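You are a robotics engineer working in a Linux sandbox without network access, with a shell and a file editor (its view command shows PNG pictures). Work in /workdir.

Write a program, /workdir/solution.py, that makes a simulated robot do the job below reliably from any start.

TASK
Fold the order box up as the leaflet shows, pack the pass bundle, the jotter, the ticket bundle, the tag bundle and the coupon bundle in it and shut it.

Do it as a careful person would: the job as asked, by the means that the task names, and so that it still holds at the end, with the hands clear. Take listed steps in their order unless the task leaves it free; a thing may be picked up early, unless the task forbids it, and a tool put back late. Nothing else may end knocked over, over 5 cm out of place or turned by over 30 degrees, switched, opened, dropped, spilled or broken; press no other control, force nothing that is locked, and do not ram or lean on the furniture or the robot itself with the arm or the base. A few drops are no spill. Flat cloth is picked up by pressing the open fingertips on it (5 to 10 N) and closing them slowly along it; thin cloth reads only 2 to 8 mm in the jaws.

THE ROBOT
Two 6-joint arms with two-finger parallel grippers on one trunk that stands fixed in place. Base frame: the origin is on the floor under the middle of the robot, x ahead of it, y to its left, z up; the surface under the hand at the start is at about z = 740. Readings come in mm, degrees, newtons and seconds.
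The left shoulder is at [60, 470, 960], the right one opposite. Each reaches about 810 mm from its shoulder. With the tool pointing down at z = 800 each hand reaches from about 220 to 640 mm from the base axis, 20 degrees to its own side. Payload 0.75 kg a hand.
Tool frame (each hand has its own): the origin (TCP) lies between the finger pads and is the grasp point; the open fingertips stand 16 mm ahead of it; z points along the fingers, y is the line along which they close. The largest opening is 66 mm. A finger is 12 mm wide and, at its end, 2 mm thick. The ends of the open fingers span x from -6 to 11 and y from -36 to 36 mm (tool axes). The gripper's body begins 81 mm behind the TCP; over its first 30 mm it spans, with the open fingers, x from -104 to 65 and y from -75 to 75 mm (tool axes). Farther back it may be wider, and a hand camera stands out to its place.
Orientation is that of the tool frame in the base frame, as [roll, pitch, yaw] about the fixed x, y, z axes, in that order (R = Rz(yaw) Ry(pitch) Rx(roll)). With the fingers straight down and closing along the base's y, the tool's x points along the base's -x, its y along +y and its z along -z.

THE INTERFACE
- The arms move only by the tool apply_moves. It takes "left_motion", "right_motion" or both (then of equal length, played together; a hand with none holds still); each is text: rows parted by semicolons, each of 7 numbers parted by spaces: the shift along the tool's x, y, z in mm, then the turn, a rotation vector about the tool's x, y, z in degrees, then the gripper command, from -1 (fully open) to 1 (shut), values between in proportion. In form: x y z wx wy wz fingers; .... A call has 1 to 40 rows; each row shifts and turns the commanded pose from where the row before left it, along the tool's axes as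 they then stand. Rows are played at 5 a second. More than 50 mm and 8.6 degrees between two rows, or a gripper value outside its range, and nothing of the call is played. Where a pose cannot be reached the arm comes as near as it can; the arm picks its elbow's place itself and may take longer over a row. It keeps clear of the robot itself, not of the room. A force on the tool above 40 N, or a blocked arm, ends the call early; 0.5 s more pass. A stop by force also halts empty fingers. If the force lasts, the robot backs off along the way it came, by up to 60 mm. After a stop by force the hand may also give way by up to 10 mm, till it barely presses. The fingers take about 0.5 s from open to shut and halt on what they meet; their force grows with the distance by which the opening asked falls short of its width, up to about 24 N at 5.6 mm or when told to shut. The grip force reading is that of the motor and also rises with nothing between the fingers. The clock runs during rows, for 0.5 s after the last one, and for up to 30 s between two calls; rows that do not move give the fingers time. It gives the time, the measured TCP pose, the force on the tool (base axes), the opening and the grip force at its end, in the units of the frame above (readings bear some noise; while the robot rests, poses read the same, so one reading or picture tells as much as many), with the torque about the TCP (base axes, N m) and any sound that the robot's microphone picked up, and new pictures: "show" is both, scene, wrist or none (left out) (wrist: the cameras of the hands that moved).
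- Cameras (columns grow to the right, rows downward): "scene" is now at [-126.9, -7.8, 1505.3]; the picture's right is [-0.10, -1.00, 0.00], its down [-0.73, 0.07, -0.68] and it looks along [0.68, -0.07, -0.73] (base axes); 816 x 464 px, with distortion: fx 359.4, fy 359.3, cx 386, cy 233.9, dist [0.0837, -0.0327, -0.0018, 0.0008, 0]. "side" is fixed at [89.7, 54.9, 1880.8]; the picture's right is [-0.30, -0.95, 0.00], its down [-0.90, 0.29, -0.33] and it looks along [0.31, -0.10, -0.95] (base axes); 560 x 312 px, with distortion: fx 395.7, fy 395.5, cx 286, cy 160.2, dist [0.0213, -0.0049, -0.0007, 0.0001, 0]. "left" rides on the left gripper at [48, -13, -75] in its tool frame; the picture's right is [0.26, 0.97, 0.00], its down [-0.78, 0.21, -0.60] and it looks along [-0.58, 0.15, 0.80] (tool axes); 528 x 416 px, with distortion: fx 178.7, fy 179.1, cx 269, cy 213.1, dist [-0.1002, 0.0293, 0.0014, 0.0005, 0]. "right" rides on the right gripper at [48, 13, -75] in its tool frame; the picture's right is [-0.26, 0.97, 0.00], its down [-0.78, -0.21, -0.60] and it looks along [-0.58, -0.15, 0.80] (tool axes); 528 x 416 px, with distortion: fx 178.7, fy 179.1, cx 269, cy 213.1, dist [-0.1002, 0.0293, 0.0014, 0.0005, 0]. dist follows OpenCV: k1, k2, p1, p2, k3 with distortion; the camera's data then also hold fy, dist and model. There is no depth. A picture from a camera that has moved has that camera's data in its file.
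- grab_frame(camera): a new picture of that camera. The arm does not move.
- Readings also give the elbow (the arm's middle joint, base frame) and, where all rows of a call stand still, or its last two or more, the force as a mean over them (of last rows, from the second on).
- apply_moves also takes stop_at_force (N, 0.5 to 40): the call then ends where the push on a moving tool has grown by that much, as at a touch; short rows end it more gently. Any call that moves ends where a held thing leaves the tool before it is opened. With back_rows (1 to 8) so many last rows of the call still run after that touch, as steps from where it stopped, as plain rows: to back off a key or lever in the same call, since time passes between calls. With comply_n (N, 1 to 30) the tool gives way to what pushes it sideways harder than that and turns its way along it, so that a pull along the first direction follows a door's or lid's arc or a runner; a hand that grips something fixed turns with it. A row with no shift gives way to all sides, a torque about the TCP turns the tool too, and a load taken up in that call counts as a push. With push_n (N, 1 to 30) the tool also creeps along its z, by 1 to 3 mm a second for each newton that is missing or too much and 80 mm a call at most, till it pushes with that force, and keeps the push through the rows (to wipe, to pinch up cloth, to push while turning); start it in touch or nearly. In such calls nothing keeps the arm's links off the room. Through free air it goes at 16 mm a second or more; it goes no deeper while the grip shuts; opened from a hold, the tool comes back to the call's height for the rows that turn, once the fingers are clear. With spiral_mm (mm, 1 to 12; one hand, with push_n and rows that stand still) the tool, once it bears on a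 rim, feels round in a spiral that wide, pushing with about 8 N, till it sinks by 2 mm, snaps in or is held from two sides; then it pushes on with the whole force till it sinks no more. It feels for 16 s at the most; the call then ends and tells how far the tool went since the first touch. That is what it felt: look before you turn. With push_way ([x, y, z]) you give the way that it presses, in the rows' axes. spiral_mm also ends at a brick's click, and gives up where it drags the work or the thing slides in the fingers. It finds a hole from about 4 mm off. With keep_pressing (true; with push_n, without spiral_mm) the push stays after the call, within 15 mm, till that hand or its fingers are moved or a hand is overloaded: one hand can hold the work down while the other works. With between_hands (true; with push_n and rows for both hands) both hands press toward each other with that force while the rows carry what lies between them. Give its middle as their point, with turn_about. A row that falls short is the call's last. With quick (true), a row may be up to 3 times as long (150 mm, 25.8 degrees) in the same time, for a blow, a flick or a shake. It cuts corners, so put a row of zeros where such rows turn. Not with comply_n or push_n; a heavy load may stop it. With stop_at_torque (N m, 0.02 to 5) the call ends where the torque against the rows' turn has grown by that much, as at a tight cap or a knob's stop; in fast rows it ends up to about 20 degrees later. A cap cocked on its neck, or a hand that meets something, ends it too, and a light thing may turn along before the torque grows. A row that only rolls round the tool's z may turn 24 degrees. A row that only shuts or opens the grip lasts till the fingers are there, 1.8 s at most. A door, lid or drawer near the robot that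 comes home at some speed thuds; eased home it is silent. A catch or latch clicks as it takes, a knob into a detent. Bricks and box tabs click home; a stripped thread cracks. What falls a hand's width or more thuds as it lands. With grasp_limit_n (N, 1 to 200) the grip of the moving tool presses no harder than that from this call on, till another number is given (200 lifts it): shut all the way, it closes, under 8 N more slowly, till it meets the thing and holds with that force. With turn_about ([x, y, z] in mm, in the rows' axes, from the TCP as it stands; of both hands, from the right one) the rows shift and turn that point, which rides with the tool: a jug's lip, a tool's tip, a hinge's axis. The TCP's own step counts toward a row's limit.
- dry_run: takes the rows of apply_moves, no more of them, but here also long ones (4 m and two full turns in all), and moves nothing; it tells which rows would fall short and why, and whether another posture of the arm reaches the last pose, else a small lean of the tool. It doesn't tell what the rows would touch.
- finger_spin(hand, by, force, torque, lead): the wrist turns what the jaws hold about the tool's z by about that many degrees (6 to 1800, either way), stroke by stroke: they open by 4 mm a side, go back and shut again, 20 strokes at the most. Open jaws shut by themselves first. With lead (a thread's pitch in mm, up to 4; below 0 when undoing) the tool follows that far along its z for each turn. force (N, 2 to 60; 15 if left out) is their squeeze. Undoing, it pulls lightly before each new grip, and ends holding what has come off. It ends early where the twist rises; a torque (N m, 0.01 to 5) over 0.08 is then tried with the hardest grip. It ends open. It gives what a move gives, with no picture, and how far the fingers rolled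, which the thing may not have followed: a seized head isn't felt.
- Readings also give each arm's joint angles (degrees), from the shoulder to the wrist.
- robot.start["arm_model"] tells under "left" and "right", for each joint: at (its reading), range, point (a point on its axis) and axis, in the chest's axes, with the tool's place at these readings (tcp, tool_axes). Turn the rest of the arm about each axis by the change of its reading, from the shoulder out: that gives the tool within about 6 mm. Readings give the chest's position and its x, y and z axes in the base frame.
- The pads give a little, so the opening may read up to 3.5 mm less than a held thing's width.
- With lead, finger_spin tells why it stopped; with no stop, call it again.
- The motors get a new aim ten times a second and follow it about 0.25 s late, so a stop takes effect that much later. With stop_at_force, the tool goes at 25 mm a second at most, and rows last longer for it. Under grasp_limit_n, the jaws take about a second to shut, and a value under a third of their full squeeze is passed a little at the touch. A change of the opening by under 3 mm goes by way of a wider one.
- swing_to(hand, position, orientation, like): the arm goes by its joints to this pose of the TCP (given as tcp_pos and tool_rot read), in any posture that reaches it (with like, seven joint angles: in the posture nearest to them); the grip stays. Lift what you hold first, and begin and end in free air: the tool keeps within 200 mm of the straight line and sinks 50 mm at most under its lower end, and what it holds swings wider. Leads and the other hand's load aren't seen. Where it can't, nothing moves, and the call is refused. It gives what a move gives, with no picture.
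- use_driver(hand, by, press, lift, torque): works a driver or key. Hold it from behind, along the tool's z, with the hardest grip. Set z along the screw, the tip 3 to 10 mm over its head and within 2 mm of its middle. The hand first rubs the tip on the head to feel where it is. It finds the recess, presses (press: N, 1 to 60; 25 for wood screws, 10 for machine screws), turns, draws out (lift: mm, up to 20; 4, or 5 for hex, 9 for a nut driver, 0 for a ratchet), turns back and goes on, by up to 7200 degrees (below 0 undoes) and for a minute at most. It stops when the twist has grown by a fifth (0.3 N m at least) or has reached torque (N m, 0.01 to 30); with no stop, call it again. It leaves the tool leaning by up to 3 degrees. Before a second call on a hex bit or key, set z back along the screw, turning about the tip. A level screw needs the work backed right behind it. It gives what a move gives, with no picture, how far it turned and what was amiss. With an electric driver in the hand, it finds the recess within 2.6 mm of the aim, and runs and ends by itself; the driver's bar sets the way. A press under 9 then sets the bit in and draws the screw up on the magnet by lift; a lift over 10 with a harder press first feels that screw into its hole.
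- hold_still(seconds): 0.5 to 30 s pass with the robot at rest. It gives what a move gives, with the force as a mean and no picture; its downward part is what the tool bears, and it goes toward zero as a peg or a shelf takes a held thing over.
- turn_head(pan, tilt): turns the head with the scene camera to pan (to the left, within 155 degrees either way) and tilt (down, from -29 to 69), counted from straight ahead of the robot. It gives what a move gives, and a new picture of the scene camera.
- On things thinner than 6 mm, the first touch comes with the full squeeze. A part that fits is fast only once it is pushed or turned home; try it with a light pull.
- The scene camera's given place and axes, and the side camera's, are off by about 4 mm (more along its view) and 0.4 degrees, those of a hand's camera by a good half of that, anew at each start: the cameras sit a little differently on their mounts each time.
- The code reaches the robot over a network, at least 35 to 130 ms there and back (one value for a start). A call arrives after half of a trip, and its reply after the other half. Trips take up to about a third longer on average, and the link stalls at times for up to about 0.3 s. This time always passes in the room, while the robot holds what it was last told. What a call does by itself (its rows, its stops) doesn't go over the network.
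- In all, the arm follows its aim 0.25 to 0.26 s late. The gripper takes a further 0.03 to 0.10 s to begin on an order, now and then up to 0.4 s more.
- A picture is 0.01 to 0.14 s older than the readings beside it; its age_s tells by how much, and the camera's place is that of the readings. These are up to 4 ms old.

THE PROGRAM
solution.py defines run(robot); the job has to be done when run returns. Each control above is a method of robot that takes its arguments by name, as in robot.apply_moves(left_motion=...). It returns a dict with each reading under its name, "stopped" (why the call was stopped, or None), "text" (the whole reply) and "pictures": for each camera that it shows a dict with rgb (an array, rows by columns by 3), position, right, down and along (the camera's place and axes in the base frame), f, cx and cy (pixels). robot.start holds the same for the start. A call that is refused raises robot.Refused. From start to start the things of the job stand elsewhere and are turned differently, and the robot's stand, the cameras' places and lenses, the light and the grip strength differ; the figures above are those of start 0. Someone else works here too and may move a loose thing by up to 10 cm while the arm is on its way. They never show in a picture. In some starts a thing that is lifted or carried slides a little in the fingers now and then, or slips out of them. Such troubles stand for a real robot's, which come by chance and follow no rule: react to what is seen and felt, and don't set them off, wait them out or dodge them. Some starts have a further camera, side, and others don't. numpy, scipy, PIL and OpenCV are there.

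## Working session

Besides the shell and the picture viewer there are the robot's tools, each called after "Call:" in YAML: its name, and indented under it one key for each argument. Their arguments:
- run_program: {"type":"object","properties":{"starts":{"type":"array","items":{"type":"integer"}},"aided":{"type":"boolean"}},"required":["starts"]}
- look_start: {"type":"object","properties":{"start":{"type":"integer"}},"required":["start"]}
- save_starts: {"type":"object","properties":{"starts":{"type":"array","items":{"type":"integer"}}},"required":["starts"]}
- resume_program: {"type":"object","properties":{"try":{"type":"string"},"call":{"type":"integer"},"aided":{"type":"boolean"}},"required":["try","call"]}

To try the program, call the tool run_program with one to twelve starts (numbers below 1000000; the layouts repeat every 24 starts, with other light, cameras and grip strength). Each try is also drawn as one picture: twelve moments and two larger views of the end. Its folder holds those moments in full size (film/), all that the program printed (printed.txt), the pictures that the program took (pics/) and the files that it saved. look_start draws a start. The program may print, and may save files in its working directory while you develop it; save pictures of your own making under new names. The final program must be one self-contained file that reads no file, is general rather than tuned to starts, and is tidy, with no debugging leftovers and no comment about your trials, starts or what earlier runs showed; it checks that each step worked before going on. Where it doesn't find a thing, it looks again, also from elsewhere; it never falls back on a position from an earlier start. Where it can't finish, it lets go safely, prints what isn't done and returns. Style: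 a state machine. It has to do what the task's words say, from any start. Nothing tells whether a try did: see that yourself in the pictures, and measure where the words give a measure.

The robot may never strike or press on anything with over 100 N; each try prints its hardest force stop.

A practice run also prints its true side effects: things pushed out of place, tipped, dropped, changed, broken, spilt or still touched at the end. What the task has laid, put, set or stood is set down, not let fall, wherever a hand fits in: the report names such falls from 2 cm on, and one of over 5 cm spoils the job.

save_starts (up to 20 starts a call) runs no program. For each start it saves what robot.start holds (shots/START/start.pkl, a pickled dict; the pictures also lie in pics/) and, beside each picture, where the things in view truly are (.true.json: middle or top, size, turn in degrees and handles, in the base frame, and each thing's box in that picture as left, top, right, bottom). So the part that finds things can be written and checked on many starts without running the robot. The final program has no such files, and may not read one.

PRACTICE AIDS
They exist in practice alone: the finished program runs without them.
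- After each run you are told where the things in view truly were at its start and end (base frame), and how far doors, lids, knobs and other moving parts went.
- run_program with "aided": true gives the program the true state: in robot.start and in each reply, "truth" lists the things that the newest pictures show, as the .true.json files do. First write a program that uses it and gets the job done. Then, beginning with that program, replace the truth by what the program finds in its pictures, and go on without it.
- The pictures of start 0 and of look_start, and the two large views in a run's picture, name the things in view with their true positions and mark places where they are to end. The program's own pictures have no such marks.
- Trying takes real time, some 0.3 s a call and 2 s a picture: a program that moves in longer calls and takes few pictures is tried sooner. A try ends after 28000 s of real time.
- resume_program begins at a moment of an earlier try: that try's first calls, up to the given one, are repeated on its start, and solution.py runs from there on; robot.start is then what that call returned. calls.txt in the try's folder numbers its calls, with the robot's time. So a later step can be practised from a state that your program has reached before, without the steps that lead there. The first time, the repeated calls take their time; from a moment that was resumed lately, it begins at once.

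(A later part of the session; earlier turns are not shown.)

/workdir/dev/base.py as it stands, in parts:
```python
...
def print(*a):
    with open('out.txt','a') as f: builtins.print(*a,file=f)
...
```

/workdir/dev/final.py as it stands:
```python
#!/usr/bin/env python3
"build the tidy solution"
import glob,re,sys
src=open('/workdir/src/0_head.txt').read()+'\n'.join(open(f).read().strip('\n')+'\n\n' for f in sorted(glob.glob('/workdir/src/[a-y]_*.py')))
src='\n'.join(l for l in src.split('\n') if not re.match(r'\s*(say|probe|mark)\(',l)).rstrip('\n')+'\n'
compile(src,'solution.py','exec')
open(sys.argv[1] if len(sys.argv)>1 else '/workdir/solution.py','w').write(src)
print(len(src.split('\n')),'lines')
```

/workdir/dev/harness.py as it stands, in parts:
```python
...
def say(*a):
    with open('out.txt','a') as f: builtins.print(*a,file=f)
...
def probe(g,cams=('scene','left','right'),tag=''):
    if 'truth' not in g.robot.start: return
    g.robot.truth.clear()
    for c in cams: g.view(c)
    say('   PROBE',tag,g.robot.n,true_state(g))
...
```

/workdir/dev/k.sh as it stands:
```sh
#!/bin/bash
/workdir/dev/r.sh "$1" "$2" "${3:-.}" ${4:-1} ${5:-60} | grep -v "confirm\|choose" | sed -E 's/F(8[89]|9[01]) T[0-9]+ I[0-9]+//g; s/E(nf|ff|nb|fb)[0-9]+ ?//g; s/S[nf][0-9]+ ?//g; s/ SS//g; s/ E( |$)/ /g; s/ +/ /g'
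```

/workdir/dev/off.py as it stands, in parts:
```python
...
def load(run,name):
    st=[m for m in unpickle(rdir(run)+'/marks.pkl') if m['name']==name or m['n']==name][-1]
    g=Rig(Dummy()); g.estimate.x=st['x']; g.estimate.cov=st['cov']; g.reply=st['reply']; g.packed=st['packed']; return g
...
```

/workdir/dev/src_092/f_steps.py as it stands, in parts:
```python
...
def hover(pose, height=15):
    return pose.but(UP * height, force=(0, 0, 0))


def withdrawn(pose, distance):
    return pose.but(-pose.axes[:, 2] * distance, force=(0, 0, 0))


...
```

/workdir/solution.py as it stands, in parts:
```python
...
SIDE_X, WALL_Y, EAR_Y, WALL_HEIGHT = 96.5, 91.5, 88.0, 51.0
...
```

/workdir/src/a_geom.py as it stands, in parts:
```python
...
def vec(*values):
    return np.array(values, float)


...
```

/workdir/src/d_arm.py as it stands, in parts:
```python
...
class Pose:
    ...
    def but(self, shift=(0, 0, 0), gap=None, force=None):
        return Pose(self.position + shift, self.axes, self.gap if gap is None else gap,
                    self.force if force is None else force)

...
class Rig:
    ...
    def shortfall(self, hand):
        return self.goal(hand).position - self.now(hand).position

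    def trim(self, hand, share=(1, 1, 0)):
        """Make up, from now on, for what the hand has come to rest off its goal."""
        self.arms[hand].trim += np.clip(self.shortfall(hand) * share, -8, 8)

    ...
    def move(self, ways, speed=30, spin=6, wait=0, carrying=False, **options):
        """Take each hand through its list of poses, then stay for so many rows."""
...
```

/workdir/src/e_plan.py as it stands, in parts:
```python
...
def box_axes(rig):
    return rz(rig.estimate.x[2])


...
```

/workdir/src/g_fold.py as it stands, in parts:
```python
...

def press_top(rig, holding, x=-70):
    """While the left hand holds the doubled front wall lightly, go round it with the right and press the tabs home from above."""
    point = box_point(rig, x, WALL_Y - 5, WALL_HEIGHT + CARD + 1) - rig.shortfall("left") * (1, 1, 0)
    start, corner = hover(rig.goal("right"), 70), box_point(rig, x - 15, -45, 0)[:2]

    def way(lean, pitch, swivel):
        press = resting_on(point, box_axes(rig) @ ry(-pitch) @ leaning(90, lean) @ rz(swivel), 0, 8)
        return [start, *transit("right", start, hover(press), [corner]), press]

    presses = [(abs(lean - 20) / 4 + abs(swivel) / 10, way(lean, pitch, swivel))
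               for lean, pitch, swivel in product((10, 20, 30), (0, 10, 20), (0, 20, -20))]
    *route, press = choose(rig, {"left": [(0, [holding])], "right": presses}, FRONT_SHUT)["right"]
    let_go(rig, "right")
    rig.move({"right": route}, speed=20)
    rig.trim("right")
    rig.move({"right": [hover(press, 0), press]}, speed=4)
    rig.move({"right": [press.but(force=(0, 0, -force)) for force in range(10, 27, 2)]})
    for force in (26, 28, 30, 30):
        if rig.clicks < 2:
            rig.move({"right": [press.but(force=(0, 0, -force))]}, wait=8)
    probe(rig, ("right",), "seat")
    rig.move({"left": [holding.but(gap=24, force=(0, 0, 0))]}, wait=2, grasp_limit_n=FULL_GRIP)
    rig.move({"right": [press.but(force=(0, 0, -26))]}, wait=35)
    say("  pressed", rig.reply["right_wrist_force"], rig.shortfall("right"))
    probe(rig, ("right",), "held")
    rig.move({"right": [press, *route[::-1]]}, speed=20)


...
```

```bash
cd /workdir && python3 - <<'E'
import pickle,numpy as np
np.set_printoptions(precision=1,suppress=True,linewidth=200)
f=open('/workdir/runs/106_start118/log.pkl','rb')
L=[]
try:
    while 1: L.append(pickle.load(f))
except EOFError: pass
for e in L:
    if 258<=e['n']<=270 or 291<=e['n']<=302 or 342<=e['n']<=350: print(e['n'],e['call'] if isinstance(e['call'],str) else str(e['call'])[:12],round(e['t'],1),e['right_tcp_pos'],e['right_wrist_force'],e['left_finger_gap'],e['left_tcp_pos'])
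E
python3 dev/m.py runs/106_start118 267r 299r 347r 270r
```

```text
258 apply_moves 484.8 [395.1, -59.7, 765.6] [4.0, 5.3, 26.3] 9.0 [425.6, 91.6, 757.3]
259 apply_moves 486.5 [397.2, -57.8, 783.1] [1.3, 0.7, -4.4] 8.8 [425.5, 91.7, 756.8]
260 apply_moves 490.4 [308.2, 77.8, 835.1] [-3.7, -6.5, 0.2] 8.8 [425.7, 91.7, 756.8]
261 apply_moves 492.2 [310.8, 77.3, 818.5] [1.2, 3.7, 7.2] 8.8 [425.8, 91.6, 756.7]
262 apply_moves 494.7 [310.4, 76.4, 817.0] [5.4, 11.9, 28.7] 8.8 [425.8, 91.8, 756.2]
263 apply_moves 497.1 [310.2, 76.0, 816.4] [4.2, 11.4, 27.9] 8.8 [425.8, 91.6, 756.2]
264 apply_moves 499.5 [310.1, 75.5, 815.8] [3.3, 7.6, 28.8] 8.8 [425.8, 91.5, 756.1]
265 apply_moves 501.9 [317.5, 47.7, 775.8] [7.4, 6.3, 11.6] 9.1 [425.5, 91.4, 756.3]
266 apply_moves 504.4 [317.7, 47.2, 775.4] [7.4, 6.5, 11.9] 9.1 [425.3, 90.9, 756.2]
267 grab_frame 504.4 [317.7, 47.2, 775.4] [7.4, 6.5, 11.9] 9.1 [425.3, 90.9, 756.2]
268 apply_moves 505.9 [315.3, 42.9, 766.9] [3.6, -1.1, 8.0] 24.0 [425.7, 90.1, 756.5]
269 apply_moves 513.7 [307.6, 53.7, 774.8] [1.0, 1.0, -2.2] 24.2 [429.1, 91.9, 758.6]
270 grab_frame 513.7 [307.6, 53.7, 774.8] [1.0, 1.0, -2.2] 24.2 [429.1, 91.9, 758.6]
291 apply_moves 551.6 [379.5, -52.5, 779.9] [0.3, 1.0, -4.2] 9.0 [421.1, 86.7, 758.4]
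292 apply_moves 556.4 [310.6, 83.3, 835.5] [-3.5, -6.9, 1.0] 9.0 [420.9, 86.7, 757.7]
293 apply_moves 558.2 [305.5, 82.2, 817.9] [0.0, -0.6, 6.3] 9.0 [420.9, 86.7, 757.3]
294 apply_moves 560.7 [310.1, 59.4, 784.5] [4.0, 1.2, 11.8] 9.1 [420.9, 86.5, 757.1]
295 apply_moves 563.1 [310.1, 59.0, 784.2] [4.6, 1.6, 10.4] 9.1 [420.8, 86.5, 757.1]
296 apply_moves 565.5 [311.5, 56.8, 781.6] [6.8, 2.5, 12.6] 9.0 [420.7, 86.5, 757.1]
297 apply_moves 567.9 [313.2, 54.3, 778.5] [8.0, 6.9, 13.7] 9.0 [420.6, 86.4, 757.1]
298 apply_moves 570.3 [313.2, 53.9, 778.1] [7.8, 5.7, 13.1] 9.0 [420.4, 86.3, 757.1]
299 grab_frame 570.3 [313.2, 53.9, 778.1] [7.8, 5.7, 13.1] 9.0 [420.4, 86.3, 757.1]
300 apply_moves 571.9 [308.2, 48.0, 766.8] [4.1, 2.3, 7.7] 24.4 [418.9, 86.1, 758.0]
301 apply_moves 580.2 [297.8, 62.3, 776.8] [2.7, 3.7, -2.2] 23.8 [425.4, 88.4, 761.7]
302 grab_frame 580.2 [297.8, 62.3, 776.8] [2.7, 3.7, -2.2] 23.8 [425.4, 88.4, 761.7]
342 apply_moves 639.8 [386.9, -48.2, 763.2] [3.6, 1.5, 25.3] 8.8 [431.8, 91.0, 761.5]
343 apply_moves 641.5 [389.5, -44.8, 778.7] [0.1, 0.6, -2.7] 8.8 [431.8, 91.1, 761.2]
344 apply_moves 646.4 [319.0, 96.5, 832.5] [-1.9, -6.5, 0.4] 8.6 [431.8, 91.0, 760.8]
345 apply_moves 648.2 [315.6, 92.2, 816.2] [2.3, 3.7, 8.7] 8.8 [431.8, 91.0, 760.6]
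346 apply_moves 651.1 [321.6, 72.6, 786.8] [5.6, 8.1, 15.9] 9.0 [431.7, 91.1, 758.4]
347 grab_frame 651.1 [321.6, 72.6, 786.8] [5.6, 8.1, 15.9] 9.0 [431.7, 91.1, 758.4]
348 apply_moves 652.6 [321.1, 70.3, 782.9] [4.3, 4.3, 14.2] 24.1 [434.2, 91.3, 759.4]
349 apply_moves 660.5 [322.3, 66.3, 778.3] [5.3, -0.7, 11.4] 24.1 [435.7, 90.7, 762.1]
350 grab_frame 660.5 [322.3, 66.3, 778.3] [5.3, -0.7, 11.4] 24.1 [435.7, 90.7, 762.1]
```

View /workdir/pics/m.png

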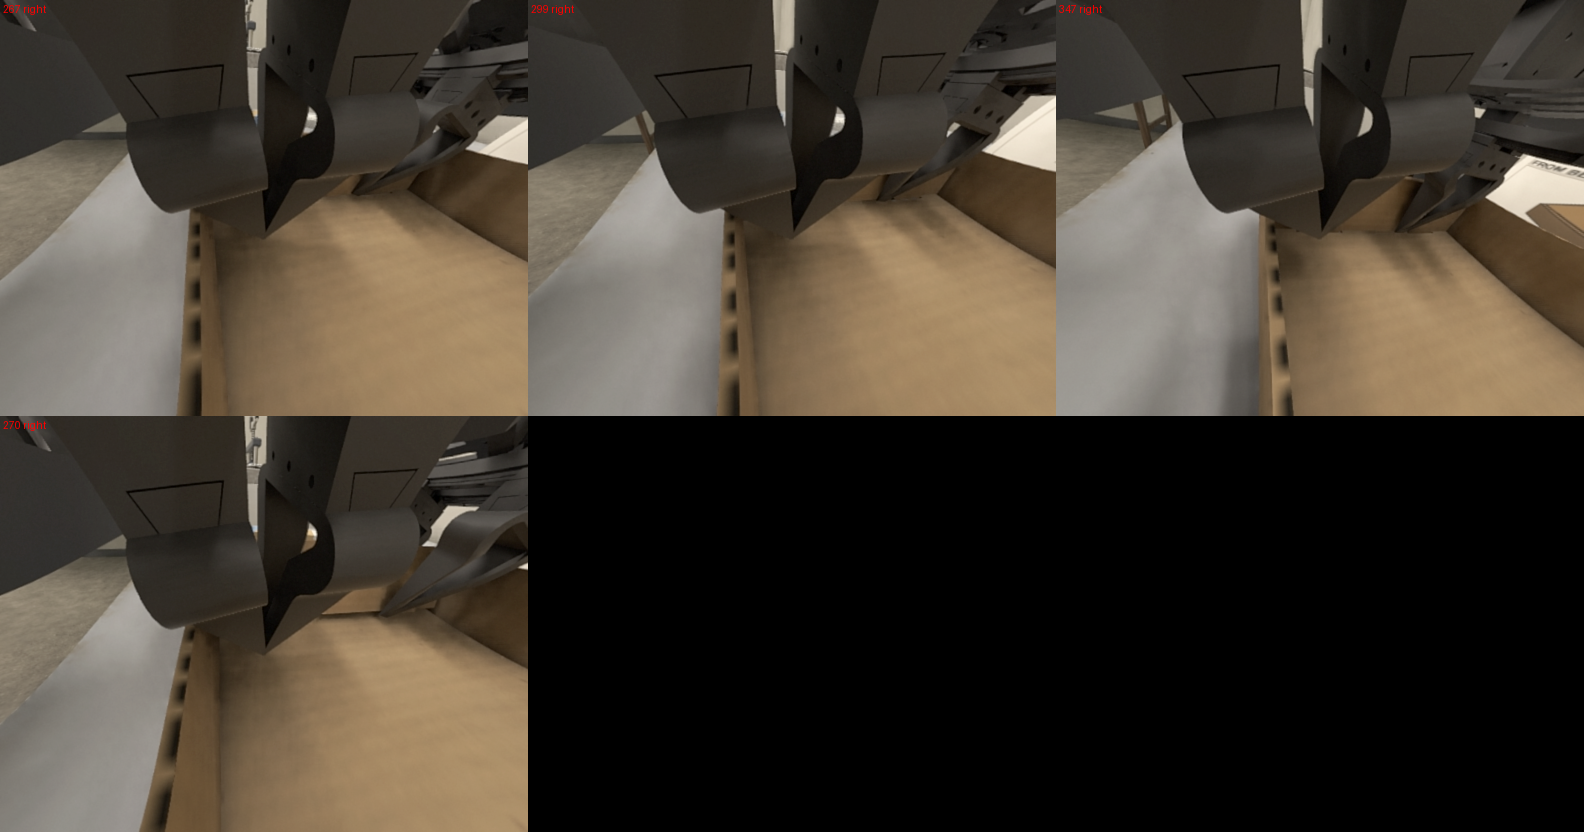

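```bash
cd /workdir && python3 - <<'E'
import glob
def sub(f,a,b):
    f=glob.glob('src/'+f+'*')[0]; s=open(f).read(); assert s.count(a)==1,(f,a,s.count(a)); open(f,'w').write(s.replace(a,b))
sub('g_fold','''def press_top(rig, holding, x=-70):''','''def bear_down(rig, press):
    """Press harder and harder till the tabs click; gives the side (in the box's y) on which the fingertips slid off, if any."""
    rig.trim("right")
    rig.move({"right": [hover(press, 0), press]}, speed=4)
    rig.move({"right": [press.but(force=(0, 0, -force)) for force in range(10, 27, 2)]})
    for force in (26, 28, 30, 30):
        if rig.clicks < 2 and rig.shortfall("right")[2] < 15:
            rig.move({"right": [press.but(force=(0, 0, -force))]}, wait=8)
    _, y, z = rig.shortfall("right") @ box_axes(rig)
    return -np.sign(y) if z >= 15 else 0


def press_top(rig, holding, x=-70):''')
sub('g_fold','''    rig.trim("right")
    rig.move({"right": [hover(press, 0), press]}, speed=4)
    rig.move({"right": [press.but(force=(0, 0, -force)) for force in range(10, 27, 2)]})
    for force in (26, 28, 30, 30):
        if rig.clicks < 2:
            rig.move({"right": [press.but(force=(0, 0, -force))]}, wait=8)
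    probe(rig, ("right",), "seat")
''','''    for _ in range(3):
        side = bear_down(rig, press)
        say("  bear", side, rig.shortfall("right") @ box_axes(rig), rig.clicks)
        if not side:
            break
        rig.move({"right": [withdrawn(press, 25), hover(press)]}, speed=6)
        press = press.but(box_axes(rig) @ vec(0, -2.5 * side, 0))
        rig.move({"right": [hover(press)]})
    probe(rig, ("right",), "seat")
''')
E
grep -n "def press_top" -A36 src/g_fold*; cat dev/b.py dev/part.py
```

```text
279:def press_top(rig, holding, x=-70):
280-    """While the left hand holds the doubled front wall lightly, go round it with the right and press the tabs home from above."""
281-    point = box_point(rig, x, WALL_Y - 5, WALL_HEIGHT + CARD + 1) - rig.shortfall("left") * (1, 1, 0)
282-    start, corner = hover(rig.goal("right"), 70), box_point(rig, x - 15, -45, 0)[:2]
283-
284-    def way(lean, pitch, swivel):
285-        press = resting_on(point, box_axes(rig) @ ry(-pitch) @ leaning(90, lean) @ rz(swivel), 0, 8)
286-        return [start, *transit("right", start, hover(press), [corner]), press]
287-
288-    presses = [(abs(lean - 20) / 4 + abs(swivel) / 10, way(lean, pitch, swivel))
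289-               for lean, pitch, swivel in product((10, 20, 30), (0, 10, 20), (0, 20, -20))]
290-    *route, press = choose(rig, {"left": [(0, [holding])], "right": presses}, FRONT_SHUT)["right"]
291-    let_go(rig, "right")
292-    rig.move({"right": route}, speed=20)
293-    for _ in range(3):
294-        side = bear_down(rig, press)
295-        say("  bear", side, rig.shortfall("right") @ box_axes(rig), rig.clicks)
296-        if not side:
297-            break
298-        rig.move({"right": [withdrawn(press, 25), hover(press)]}, speed=6)
299-        press = press.but(box_axes(rig) @ vec(0, -2.5 * side, 0))
300-        rig.move({"right": [hover(press)]})
301-    probe(rig, ("right",), "seat")
302-    rig.move({"left": [holding.but(gap=24, force=(0, 0, 0))]}, wait=2, grasp_limit_n=FULL_GRIP)
303-    rig.move({"right": [press.but(force=(0, 0, -26))]}, wait=35)
304-    say("  pressed", rig.reply["right_wrist_force"], rig.shortfall("right"))
305-    probe(rig, ("right",), "held")
306-    rig.move({"right": [press, *route[::-1]]}, speed=20)
307-
308-
309-def lock_front(rig):
310-    """Raise the front wall over the ears, turn the inner wall down behind them and squeeze till its tabs click home."""
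311-    ways = choose(rig, {"left": front_rolls(rig), "right": holds(rig, "right", [(0, 10, -45), (2, 0, -55)])}, FRONT_SHUT)
312-    _, *roll, high_open, high, low_open, low, free = ways["left"]
313-    take_places(rig, ways)
314-    if rig.estimate.angle("front") < UPRIGHT:
315-        rig.clicks = 0
#!/usr/bin/env python3
"b.py EXP.py [run markname]"
import sys,glob,os,base64; sys.path.insert(0,'/workdir/dev')
from v import *
res=None
if len(sys.argv)>2:
    d=rundir(sys.argv[2]); ms=[]
    with open(d+'/marks.pkl','rb') as f:
        while True:
            try: ms.append(pickle.load(f))
            except EOFError: break
    m=[m for m in ms if m['name']==sys.argv[3] or str(m['n'])==sys.argv[3]][-1]; res=base64.b64encode(pickle.dumps(m)).decode(); print('resume',os.path.basename(d),m['n'])
src=''.join(open(f).read() for f in sorted(glob.glob('/workdir/src/[a-y]_*.py')))+'RESUME=%r\n'%(res,)+open('/workdir/dev/harness.py').read()+open('/workdir/dev/'+sys.argv[1]).read()
compile(src,'solution.py','exec')
open('/workdir/solution.py','w').write(src)
def experiment(g,st):
    job=Job(g)
    if st: job.stages=job.stages[(['cal']+[s.title for s in STAGES]).index(st['name']):]; job.calibrated=True
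    job.stages=job.stages[:COUNT]
    job.run('decide' if st else 'survey')
COUNT=9
```

```bash
cd /workdir && sed -i 's/^COUNT=.*/COUNT=1/' dev/part.py && python3 dev/b.py part.py 106:118 232
```

```text
resume 106_start118 232
```

Call:
resume_program:
  try: "106_start118"
  call: 232
  aided: true

```text
start 118: the program ran to its end; ended at 536 s after 52 calls; force stops 0; side effects: none; picture: runs/107_start118/film.png
truly, at the start (base frame, mm): order box middle [408.0, -107.0, 741.0], turned 170.0 degrees; pass bundle middle [343.0, 255.0, 748.0], turned -105.0 degrees; order box inside top [408.0, -109.0, 743.0], turned 170.0 degrees; jotter middle [501.0, 178.0, 748.0], turned 111.0 degrees; ticket bundle middle [614.0, -530.0, 748.0], turned 40.0 degrees; tag bundle middle [299.0, -540.0, 748.0], turned 2.0 degrees; coupon bundle middle [675.0, -382.0, 748.0], turned -51.0 degrees; order box right front ear middle [307.0, 29.0, 741.0], turned to -0.0 degrees (shut 90.0, open 0.0); order box wall top middle [432.0, 37.0, 741.0], turned to -0.0 degrees (shut 90.0, open 0.0); order box front wall middle [428.0, 9.0, 741.0], turned to -0.0 degrees (shut 90.0, open 0.0); order box inner wall middle [437.0, 65.0, 741.0], turned to -0.0 degrees (shut 90.0, open 0.0); order box right side middle [287.0, -86.0, 741.0], turned to 0.0 degrees (shut 90.0, open 0.0); order box left front ear middle [548.0, -12.0, 741.0], turned to -0.0 degrees (shut 90.0, open 0.0); order box left side middle [528.0, -128.0, 741.0], turned to 0.0 degrees (shut 90.0, open 0.0); order box right back ear middle [268.0, -202.0, 741.0], turned to 0.0 degrees (shut 90.0, open 0.0); order box back wall middle [388.0, -223.0, 741.0], turned to -0.0 degrees (shut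 90.0, open 0.0)
truly, at the end (base frame, mm): order box middle [390.0, -4.0, 741.0], turned -177.0 degrees; pass bundle middle [345.0, 347.0, 748.0], turned -23.0 degrees; order box inside top [390.0, -5.0, 743.0], turned -177.0 degrees; jotter middle [484.0, 328.0, 748.0], turned 161.0 degrees; ticket bundle middle [614.0, -530.0, 748.0], turned 40.0 degrees; tag bundle middle [299.0, -540.0, 748.0], turned 2.0 degrees; coupon bundle middle [675.0, -382.0, 748.0], turned -51.0 degrees; order box lid flap middle [408.0, -340.0, 742.0], turned to 0.3 degrees (shut 90.0, open 0.0); order box right lid wing middle [290.0, -242.0, 742.0], turned to 0.4 degrees (shut 90.0, open 0.0); order box lid middle [402.0, -233.0, 742.0], turned to -0.0 degrees (shut 90.0, open 0.0); order box left lid wing middle [514.0, -230.0, 742.0], turned to 0.2 degrees (shut 90.0, open 0.0); order box right back ear middle [326.0, -101.0, 767.0], turned to 79.1 degrees (shut 90.0, open 0.0); order box back wall middle [396.0, -121.0, 742.0], turned to 0.0 degrees (shut 90.0, open 0.0); order box wall top middle [385.0, 85.0, 793.0], turned to 88.3 degrees (shut 90.0, open 0.0); order box front wall middle [385.0, 88.0, 767.0], turned to 89.4 degrees (shut 90.0, open 0.0); order box right front ear middle [317.0, 81.0, 767.0], turned to 89.6 degrees (shut 90.0, open 0.0)
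truly, parts that move: order box right front ear turns from 90 (shut) to 0 (open) degrees: -0 at the start, -51 to 146.7 on the way, 89.6 at the end; order box wall top turns from 90 (shut) to 0 (open) degrees: -0 at the start, -0 to 89.6 on the way, 88.3 at the end; order box front wall turns from 90 (shut) to 0 (open) degrees: -0 at the start, -0.2 to 90.6 on the way, 89.4 at the end; order box inner wall turns from 90 (shut) to 0 (open) degrees: -0 at the start, -0 to 123.9 on the way, 90.9 at the end; order box right side turns from 90 (shut) to 0 (open) degrees: 0 at the start, 0 to 152.3 on the way, 89.2 at the end; order box left front ear turns from 90 (shut) to 0 (open) degrees: -0 at the start, -27.5 to 142.6 on the way, 89.6 at the end; order box left side turns from 90 (shut) to 0 (open) degrees: 0 at the start, 0 to 146.1 on the way, 89.2 at the end; order box right back ear turns from 90 (shut) to 0 (open) degrees: 0 at the start, -50.9 to 137 on the way, 79.1 at the end
```

```bash
cd /workdir && cat runs/107_start118/out.txt | sed -E 's/E(nf|ff|nb|fb)[0-9]+ ?//g; s/S[nf][0-9]+ ?//g' | grep -v "confirm\|choose" | cut -c1-210
```

```text
  card the inner wall 1.9 32.8 [2.2 1.1 1.8]
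   PROBE lifted 238 || (394 0 3) F50 T10 I41 
  fit [97.2 97.2] [621, 621] (393 -5 3.1) F25 T7 I57 || (394 0 3) F25 T10 I53 
   PROBE risen 251 || (394 -1 3) F90 T12 I67 
252 t474 l tip [32.4 73.8 31.5] err [ 2.5 -2.6  3.2] 2.7 F [ 8.  -7.8  1.7] gap 35.3 0.9 stopped in row 10 (left hand): the held thing left the tool; the comma 
   PROBE rolled 254 || (395 -1 3) F90 T24 I117 
  squeezed 10.6 21.4 [ 0.9  3.  -6.3] 0
  squeezed 8.4 18.5 [5.4 2.5 3. ] 0
  bear 0 [1.2 0.4 2.9] 0
   PROBE seat 268 || (390 -2 4) F90 T75 I105 
269 t507 l tip [30.6 88.3  7.9] err [0.6 0.3 1.9] 0.4 F [-2.1  0.9 -2. ] gap 24.2 0.0  ['heard: click, click']
  pressed [1.4, 2.2, 18.2] [1.2 2.7 4.1]
   PROBE held 271 || (390 -4 3) F90 T90 I91 
  clicks 2
  fit [96.3 74.6 74.6 76.5 64.9] [645, 181, 181, 216, -36] (389 -9 2.7) F89 T74 I93 || (390 -4 3) F89 T88 I91 
== MARK lock the front wall call 283 t 529.9 (389 -9 2.7) F90 T90 I90 || (390 -4 3) F89 T88 I91 
```

```bash
cd /workdir && sed -i 's/box_point(rig, x, WALL_Y - 5, WALL_HEIGHT + CARD + 1)/box_point(rig, x, WALL_Y - 8.5, WALL_HEIGHT + CARD + 1)/' solution.py; grep -c "WALL_Y - 8.5" solution.py
```

```text
1
```

Call:
resume_program:
  try: "106_start118"
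  call: 232
  aided: true

```text
start 118: the program ran to its end; ended at 544 s after 58 calls; force stops 0; side effects: none; picture: runs/108_start118/film.png
truly, at the start (base frame, mm): order box middle [408.0, -107.0, 741.0], turned 170.0 degrees; pass bundle middle [343.0, 255.0, 748.0], turned -105.0 degrees; order box inside top [408.0, -109.0, 743.0], turned 170.0 degrees; jotter middle [501.0, 178.0, 748.0], turned 111.0 degrees; ticket bundle middle [614.0, -530.0, 748.0], turned 40.0 degrees; tag bundle middle [299.0, -540.0, 748.0], turned 2.0 degrees; coupon bundle middle [675.0, -382.0, 748.0], turned -51.0 degrees; order box right front ear middle [307.0, 29.0, 741.0], turned to -0.0 degrees (shut 90.0, open 0.0); order box wall top middle [432.0, 37.0, 741.0], turned to -0.0 degrees (shut 90.0, open 0.0); order box front wall middle [428.0, 9.0, 741.0], turned to -0.0 degrees (shut 90.0, open 0.0); order box inner wall middle [437.0, 65.0, 741.0], turned to -0.0 degrees (shut 90.0, open 0.0); order box right side middle [287.0, -86.0, 741.0], turned to 0.0 degrees (shut 90.0, open 0.0); order box left front ear middle [548.0, -12.0, 741.0], turned to -0.0 degrees (shut 90.0, open 0.0); order box left side middle [528.0, -128.0, 741.0], turned to 0.0 degrees (shut 90.0, open 0.0); order box right back ear middle [268.0, -202.0, 741.0], turned to 0.0 degrees (shut 90.0, open 0.0); order box back wall middle [388.0, -223.0, 741.0], turned to -0.0 degrees (shut 90.0, open 0.0)
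truly, at the end (base frame, mm): order box middle [388.0, -5.0, 741.0], turned -178.0 degrees; pass bundle middle [345.0, 347.0, 748.0], turned -23.0 degrees; order box inside top [388.0, -7.0, 743.0], turned -178.0 degrees; jotter middle [484.0, 328.0, 748.0], turned 161.0 degrees; ticket bundle middle [614.0, -530.0, 748.0], turned 40.0 degrees; tag bundle middle [299.0, -540.0, 748.0], turned 2.0 degrees; coupon bundle middle [675.0, -382.0, 748.0], turned -51.0 degrees; order box lid flap middle [402.0, -341.0, 742.0], turned to 0.3 degrees (shut 90.0, open 0.0); order box right lid wing middle [286.0, -242.0, 742.0], turned to 0.4 degrees (shut 90.0, open 0.0); order box lid middle [398.0, -234.0, 742.0], turned to -0.0 degrees (shut 90.0, open 0.0); order box left lid wing middle [510.0, -233.0, 742.0], turned to 0.2 degrees (shut 90.0, open 0.0); order box right back ear middle [323.0, -101.0, 767.0], turned to 79.1 degrees (shut 90.0, open 0.0); order box back wall middle [393.0, -122.0, 742.0], turned to 0.0 degrees (shut 90.0, open 0.0); order box wall top middle [384.0, 84.0, 792.0], turned to 92.4 degrees (shut 90.0, open 0.0); order box front wall middle [384.0, 87.0, 767.0], turned to 89.5 degrees (shut 90.0, open 0.0); order box right front ear middle [317.0, 81.0, 767.0], turned to 89.6 degrees (shut 90.0, open 0.0)
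truly, parts that move: order box right front ear turns from 90 (shut) to 0 (open) degrees: -0 at the start, -0 to 90.7 on the way, 89.6 at the end; order box wall top turns from 90 (shut) to 0 (open) degrees: -0 at the start, -0 to 93.8 on the way, 92.4 at the end; order box front wall turns from 90 (shut) to 0 (open) degrees: -0 at the start, -0.1 to 90.6 on the way, 89.5 at the end; order box inner wall turns from 90 (shut) to 0 (open) degrees: -0 at the start, -0 to 123.8 on the way, 86.8 at the end; order box right side turns from 90 (shut) to 0 (open) degrees: 0 at the start, 0 to 89.7 on the way, 89.7 at the end; order box left front ear turns from 90 (shut) to 0 (open) degrees: -0 at the start, -0 to 90.8 on the way, 89.6 at the end; order box left side turns from 90 (shut) to 0 (open) degrees: 0 at the start, 0 to 89.7 on the way, 89.7 at the end; order box right back ear turns from 90 (shut) to 0 (open) degrees: 0 at the start, 0 to 79.6 on the way, 79.1 at the end
```

```bash
cd /workdir && cat runs/108_start118/out.txt | sed -E 's/E(nf|ff|nb|fb)[0-9]+ ?//g; s/S[nf][0-9]+ ?//g' | grep -v "confirm\|choose" | cut -c1-210
```

```text
  card the inner wall 1.9 32.4 [1.6 0.7 2. ]
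   PROBE lifted 238 || (394 1 3) F51 T9 I40 
  fit [97.7 97.7] [636, 636] (393 -5 3.0) F25 T7 I58 || (394 1 3) F25 T9 I54 
   PROBE risen 251 || (394 -1 3) F90 T12 I67 
252 t474 l tip [32.4 74.6 31.7] err [ 2.6 -1.6  3.4] 3.5 F [ 7.2 -7.6  0.2] gap 34.6 2.7 stopped in row 10 (left hand): the held thing left the tool; the comma 
   PROBE rolled 254 || (394 -1 3) F89 T24 I115 
  squeezed 8.2 32.8 [-0.   2.1 -6.1] 0
  squeezed 8.2 33.0 [5.8 3.7 3.7] 0
  bear -1.0 [ 0.6 24.8 38.8] 0
269 t507 r tip [-73.9  52.7  14.6] err [  1.6 -28.5 -41.8] 6.2 F [ 7.1  4.6 11.8] gap 0.0 23.3  ['heard: click, click']
  bear -1.0 [-1.6 28.5 41.8] 2
  bear 0 [1.1 1.5 2.9] 2
   PROBE seat 274 || (389 -2 3) F90 T79 I102 
  pressed [3.2, 6.5, 28.8] [1.5 3.2 4.6]
   PROBE held 277 || (388 -5 2) F90 T94 I87 
  clicks 2
  fit [96.8 75.4 75.6 77.3 74.1] [652, 198, 201, 231, 165] (387 -10 2.1) F89 T74 I93 || (388 -5 2) F90 T92 I87 
== MARK lock the front wall call 289 t 538.7 (387 -10 2.1) F90 T90 I90 || (388 -5 2) F90 T92 I87 
```

```bash
cd /workdir && python3 dev/final.py && python3 dev/lint.py solution.py; wc -l solution.py; grep -n "say(\|probe(\|mark(\|truth\|open(" solution.py; cp solution.py dev/final_109.py; rm -rf dev/src_109; cp -r src dev/src_109
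```

```text
2109 lines
unused globals []
method? Job survey
method? Job decide
method? Job slide
method? Job work
method? Job inspect
method? Job recover
method? Job finish
method? Job give_up
unused attrs set()
longest line 130 over 125: 6
2108 solution.py
```

Call:
run_program:
  starts: [124,125,126,127,128,129,130,131,132,133,134,135]

```text
start 124: the program ran to its end; ended at 965 s after 476 calls; force stops 0; side effects: none; picture: runs/109_start124/film.png
truly, at the start (base frame, mm): order box middle [473.0, -9.0, 741.0], turned 177.0 degrees; pass bundle middle [288.0, 448.0, 748.0], turned -90.0 degrees; order box inside top [473.0, -11.0, 743.0], turned 177.0 degrees; jotter middle [497.0, 366.0, 748.0], turned -81.0 degrees; ticket bundle middle [301.0, -449.0, 748.0], turned 152.0 degrees; tag bundle middle [449.0, -498.0, 748.0], turned 118.0 degrees; coupon bundle middle [287.0, -366.0, 748.0], turned 179.0 degrees; order box right front ear middle [358.0, 115.0, 741.0], turned to -0.0 degrees (shut 90.0, open 0.0); order box right side middle [351.0, -2.0, 741.0], turned to 0.0 degrees (shut 90.0, open 0.0); order box right lid wing middle [349.0, -235.0, 741.0], turned to 0.0 degrees (shut 90.0, open 0.0); order box front wall middle [479.0, 108.0, 741.0], turned to -0.0 degrees (shut 90.0, open 0.0); order box wall top middle [481.0, 137.0, 741.0], turned to -0.0 degrees (shut 90.0, open 0.0); order box inner wall middle [483.0, 165.0, 741.0], turned to -0.0 degrees (shut 90.0, open 0.0); order box lid middle [461.0, -238.0, 741.0], turned to 0.0 degrees (shut 90.0, open 0.0); order box right back ear middle [345.0, -119.0, 741.0], turned to 0.0 degrees (shut 90.0, open 0.0); order box lid flap middle [455.0, -345.0, 741.0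], turned to 0.0 degrees (shut 90.0, open 0.0)
truly, at the end (base frame, mm): order box middle [412.0, 11.0, 741.0], turned -173.0 degrees; pass bundle middle [452.0, 39.0, 751.0], turned 96.0 degrees; order box inside top [413.0, 10.0, 743.0], turned -173.0 degrees; jotter middle [450.0, 33.0, 767.0], turned 97.0 degrees; ticket bundle middle [365.0, 24.0, 751.0], turned 97.0 degrees; tag bundle middle [367.0, 23.0, 767.0], turned 96.0 degrees; coupon bundle middle [418.0, -48.0, 751.0], turned 7.0 degrees; order box wall top middle [402.0, 99.0, 792.0], turned to 93.6 degrees (shut 90.0, open 0.0); order box front wall middle [401.0, 102.0, 767.0], turned to 89.5 degrees (shut 90.0, open 0.0); order box right front ear middle [335.0, 91.0, 767.0], turned to 89.6 degrees (shut 90.0, open 0.0); order box inner wall middle [402.0, 95.0, 767.0], turned to 85.6 degrees (shut 90.0, open 0.0); order box lid flap middle [403.0, 91.0, 765.0], turned to 85.2 degrees (shut 90.0, open 0.0); order box right back ear middle [356.0, -85.0, 767.0], turned to 89.4 degrees (shut 90.0, open 0.0); order box left front ear middle [468.0, 107.0, 767.0], turned to 89.6 degrees (shut 90.0, open 0.0); order box back wall middle [424.0, -81.0, 767.0], turned to 87.6 degrees (shut 90.0, open 0.0)
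truly, parts that move: order box right front ear turns from 90 (shut) to 0 (open) degrees: -0 at the start, -65.1 to 144.4 on the way, 89.6 at the end; order box right side turns from 90 (shut) to 0 (open) degrees: 0 at the start, 0 to 159.3 on the way, 89.6 at the end; order box right lid wing turns from 90 (shut) to 0 (open) degrees: 0 at the start, -0.2 to 149.9 on the way, 88 at the end; order box front wall turns from 90 (shut) to 0 (open) degrees: -0 at the start, -0.2 to 90.7 on the way, 89.5 at the end; order box wall top turns from 90 (shut) to 0 (open) degrees: -0 at the start, -0 to 122.1 on the way, 93.6 at the end; order box inner wall turns from 90 (shut) to 0 (open) degrees: -0 at the start, -0.9 to 110.1 on the way, 85.6 at the end; order box lid turns from 90 (shut) to 0 (open) degrees: 0 at the start, -0.2 to 94.5 on the way, 94.5 at the end; order box right back ear turns from 90 (shut) to 0 (open) degrees: 0 at the start, -68.7 to 138.3 on the way, 89.4 at the end

start 125: the program ran to its end; ended at 1099 s after 547 calls; force stops 0; side effects: none; picture: runs/109_start125/film.png
truly, at the start (base frame, mm): order box middle [351.0, 1.0, 741.0], turned -146.0 degrees; pass bundle middle [375.0, 290.0, 748.0], turned -29.0 degrees; order box inside top [352.0, -1.0, 743.0], turned -146.0 degrees; jotter middle [501.0, 418.0, 748.0], turned -65.0 degrees; ticket bundle middle [554.0, -429.0, 748.0], turned -176.0 degrees; tag bundle middle [611.0, -322.0, 748.0], turned 127.0 degrees; coupon bundle middle [311.0, -352.0, 748.0], turned 102.0 degrees; order box right back ear middle [315.0, -164.0, 741.0], turned to 0.0 degrees (shut 90.0, open 0.0); order box back wall middle [416.0, -97.0, 741.0], turned to -0.0 degrees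 (shut 90.0, open 0.0); order box right lid wing middle [387.0, -255.0, 741.0], turned to 0.0 degrees (shut 90.0, open 0.0); order box lid middle [478.0, -190.0, 741.0], turned to 0.0 degrees (shut 90.0, open 0.0); order box front wall middle [286.0, 98.0, 741.0], turned to -0.0 degrees (shut 90.0, open 0.0); order box wall top middle [270.0, 122.0, 741.0], turned to -0.0 degrees (shut 90.0, open 0.0); order box left front ear middle [388.0, 166.0, 741.0], turned to -0.0 degrees (shut 90.0, open 0.0); order box inner wall middle [255.0, 146.0, 741.0], turned to -0.0 degrees (shut 90.0, open 0.0); order box right side middle [250.0, -67.0, 741.0], turned to 0.0 degrees (shut 90.0, open 0.0)
truly, at the end (base frame, mm): order box middle [408.0, 10.0, 741.0], turned -174.0 degrees; pass bundle middle [446.0, 31.0, 751.0], turned -84.0 degrees; order box inside top [409.0, 9.0, 743.0], turned -174.0 degrees; jotter middle [446.0, 34.0, 767.0], turned 97.0 degrees; ticket bundle middle [364.0, 24.0, 751.0], turned 97.0 degrees; tag bundle middle [363.0, 23.0, 767.0], turned 96.0 degrees; coupon bundle middle [411.0, -51.0, 751.0], turned -174.0 degrees; order box wall top middle [399.0, 98.0, 792.0], turned to 94.3 degrees (shut 90.0, open 0.0); order box front wall middle [398.0, 102.0, 767.0], turned to 89.5 degrees (shut 90.0, open 0.0); order box right front ear middle [332.0, 91.0, 767.0], turned to 89.6 degrees (shut 90.0, open 0.0); order box inner wall middle [399.0, 94.0, 767.0], turned to 84.9 degrees (shut 90.0, open 0.0); order box lid flap middle [400.0, 90.0, 765.0], turned to 85.1 degrees (shut 90.0, open 0.0); order box right back ear middle [350.0, -85.0, 767.0], turned to 89.5 degrees (shut 90.0, open 0.0); order box left front ear middle [466.0, 105.0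, 767.0], turned to 89.6 degrees (shut 90.0, open 0.0); order box back wall middle [419.0, -82.0, 767.0], turned to 87.6 degrees (shut 90.0, open 0.0)
truly, parts that move: order box right back ear turns from 90 (shut) to 0 (open) degrees: 0 at the start, -66.8 to 138.4 on the way, 89.5 at the end; order box back wall turns from 90 (shut) to 0 (open) degrees: -0 at the start, -0.2 to 90.5 on the way, 87.6 at the end; order box right lid wing turns from 90 (shut) to 0 (open) degrees: 0 at the start, 0 to 153 on the way, 89 at the end; order box lid turns from 90 (shut) to 0 (open) degrees: 0 at the start, -0.2 to 94.5 on the way, 94.5 at the end; order box front wall turns from 90 (shut) to 0 (open) degrees: -0 at the start, -0.2 to 90.6 on the way, 89.5 at the end; order box wall top turns from 90 (shut) to 0 (open) degrees: -0 at the start, -0 to 122.4 on the way, 94.3 at the end; order box left front ear turns from 90 (shut) to 0 (open) degrees: -0 at the start, -28.2 to 143.2 on the way, 89.6 at the end; order box inner wall turns from 90 (shut) to 0 (open) degrees: -0 at the start, -0 to 108.3 on the way, 84.9 at the end

start 126: the program ran to its end; ended at 1103 s after 551 calls; force stops 0; side effects: none; picture: runs/109_start126/film.png
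truly, at the start (base frame, mm): order box middle [417.0, 192.0, 741.0], turned 154.0 degrees; pass bundle middle [350.0, 456.0, 748.0], turned 51.0 degrees; order box inside top [417.0, 190.0, 743.0], turned 154.0 degrees; jotter middle [517.0, 429.0, 748.0], turned 168.0 degrees; ticket bundle middle [469.0, -415.0, 748.0], turned -30.0 degrees; tag bundle middle [267.0, -333.0, 748.0], turned -48.0 degrees; coupon bundle middle [407.0, -212.0, 748.0], turned 78.0 degrees; order box lid middle [315.0, -13.0, 741.0], turned to 0.0 degrees (shut 90.0, open 0.0); order box left lid wing middle [414.0, -66.0, 741.0], turned to 0.0 degrees (shut 90.0, open 0.0); order box lid flap middle [267.0, -110.0, 741.0], turned to 0.0 degrees (shut 90.0, open 0.0); order box back wall middle [365.0, 87.0, 741.0], turned to -0.0 degrees (shut 90.0, open 0.0); order box left back ear middle [475.0, 33.0, 741.0], turned to 0.0 degrees (shut 90.0, open 0.0); order box right lid wing middle [214.0, 33.0, 741.0], turned to 0.0 degrees (shut 90.0, open 0.0); order box right side middle [308.0, 246.0, 741.0], turned to 0.0 degrees (shut 90.0, open 0.0); order box right back ear middle [256.0, 142.0, 741.0], turned to 0.0 degrees (shut 90.0, open 0.0); order box right front ear middle [360.0, 351.0, 741.0], turned to -0.0 degrees (shut 90.0, open 0.0)
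truly, at the end (base frame, mm): order box middle [414.0, 12.0, 741.0], turned -174.0 degrees; pass bundle middle [452.0, 35.0, 751.0], turned -85.0 degrees; order box inside top [415.0, 10.0, 743.0], turned -174.0 degrees; jotter middle [454.0, 32.0, 767.0], turned 96.0 degrees; ticket bundle middle [369.0, 28.0, 751.0], turned -82.0 degrees; tag bundle middle [367.0, 34.0, 767.0], turned -84.0 degrees; order box wall top middle [405.0, 100.0, 792.0], turned to 94.8 degrees (shut 90.0, open 0.0); order box front wall middle [404.0, 103.0, 767.0], turned to 89.5 degrees (shut 90.0, open 0.0); order box right front ear middle [338.0, 92.0, 767.0], turned to 89.6 degrees (shut 90.0, open 0.0); order box inner wall middle [405.0, 96.0, 767.0], turned to 84.3 degrees (shut 90.0, open 0.0); order box right back ear middle [356.0, -84.0, 767.0], turned to 89.5 degrees (shut 90.0, open 0.0); order box lid flap middle [406.0, 91.0, 765.0], turned to 85.2 degrees (shut 90.0, open 0.0); order box left front ear middle [472.0, 107.0, 767.0], turned to 89.6 degrees (shut 90.0, open 0.0); order box back wall middle [424.0, -80.0, 767.0], turned to 87.6 degrees (shut 90.0, open 0.0)
truly, parts that move: order box lid turns from 90 (shut) to 0 (open) degrees: 0 at the start, -0.1 to 94.5 on the way, 94.5 at the end; order box left lid wing turns from 90 (shut) to 0 (open) degrees: 0 at the start, 0 to 149.3 on the way, 87.8 at the end; order box lid flap turns from 90 (shut) to 0 (open) degrees: 0 at the start, -34.1 to 97.4 on the way, 85.2 at the end; order box back wall turns from 90 (shut) to 0 (open) degrees: -0 at the start, -0.2 to 90.5 on the way, 87.6 at the end; order box left back ear turns from 90 (shut) to 0 (open) degrees: 0 at the start, -33.5 to 143.8 on the way,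 85.5 at the end; order box right lid wing turns from 90 (shut) to 0 (open) degrees: 0 at the start, 0 to 151.7 on the way, 88.4 at the end; order box right side turns from 90 (shut) to 0 (open) degrees: 0 at the start, 0 to 158.6 on the way, 89.8 at the end; order box right back ear turns from 90 (shut) to 0 (open) degrees: 0 at the start, -65.9 to 142 on the way, 89.5 at the end

start 127: the program ran to its end; ended at 1055 s after 516 calls; force stops 0; side effects: none; picture: runs/109_start127/film.png
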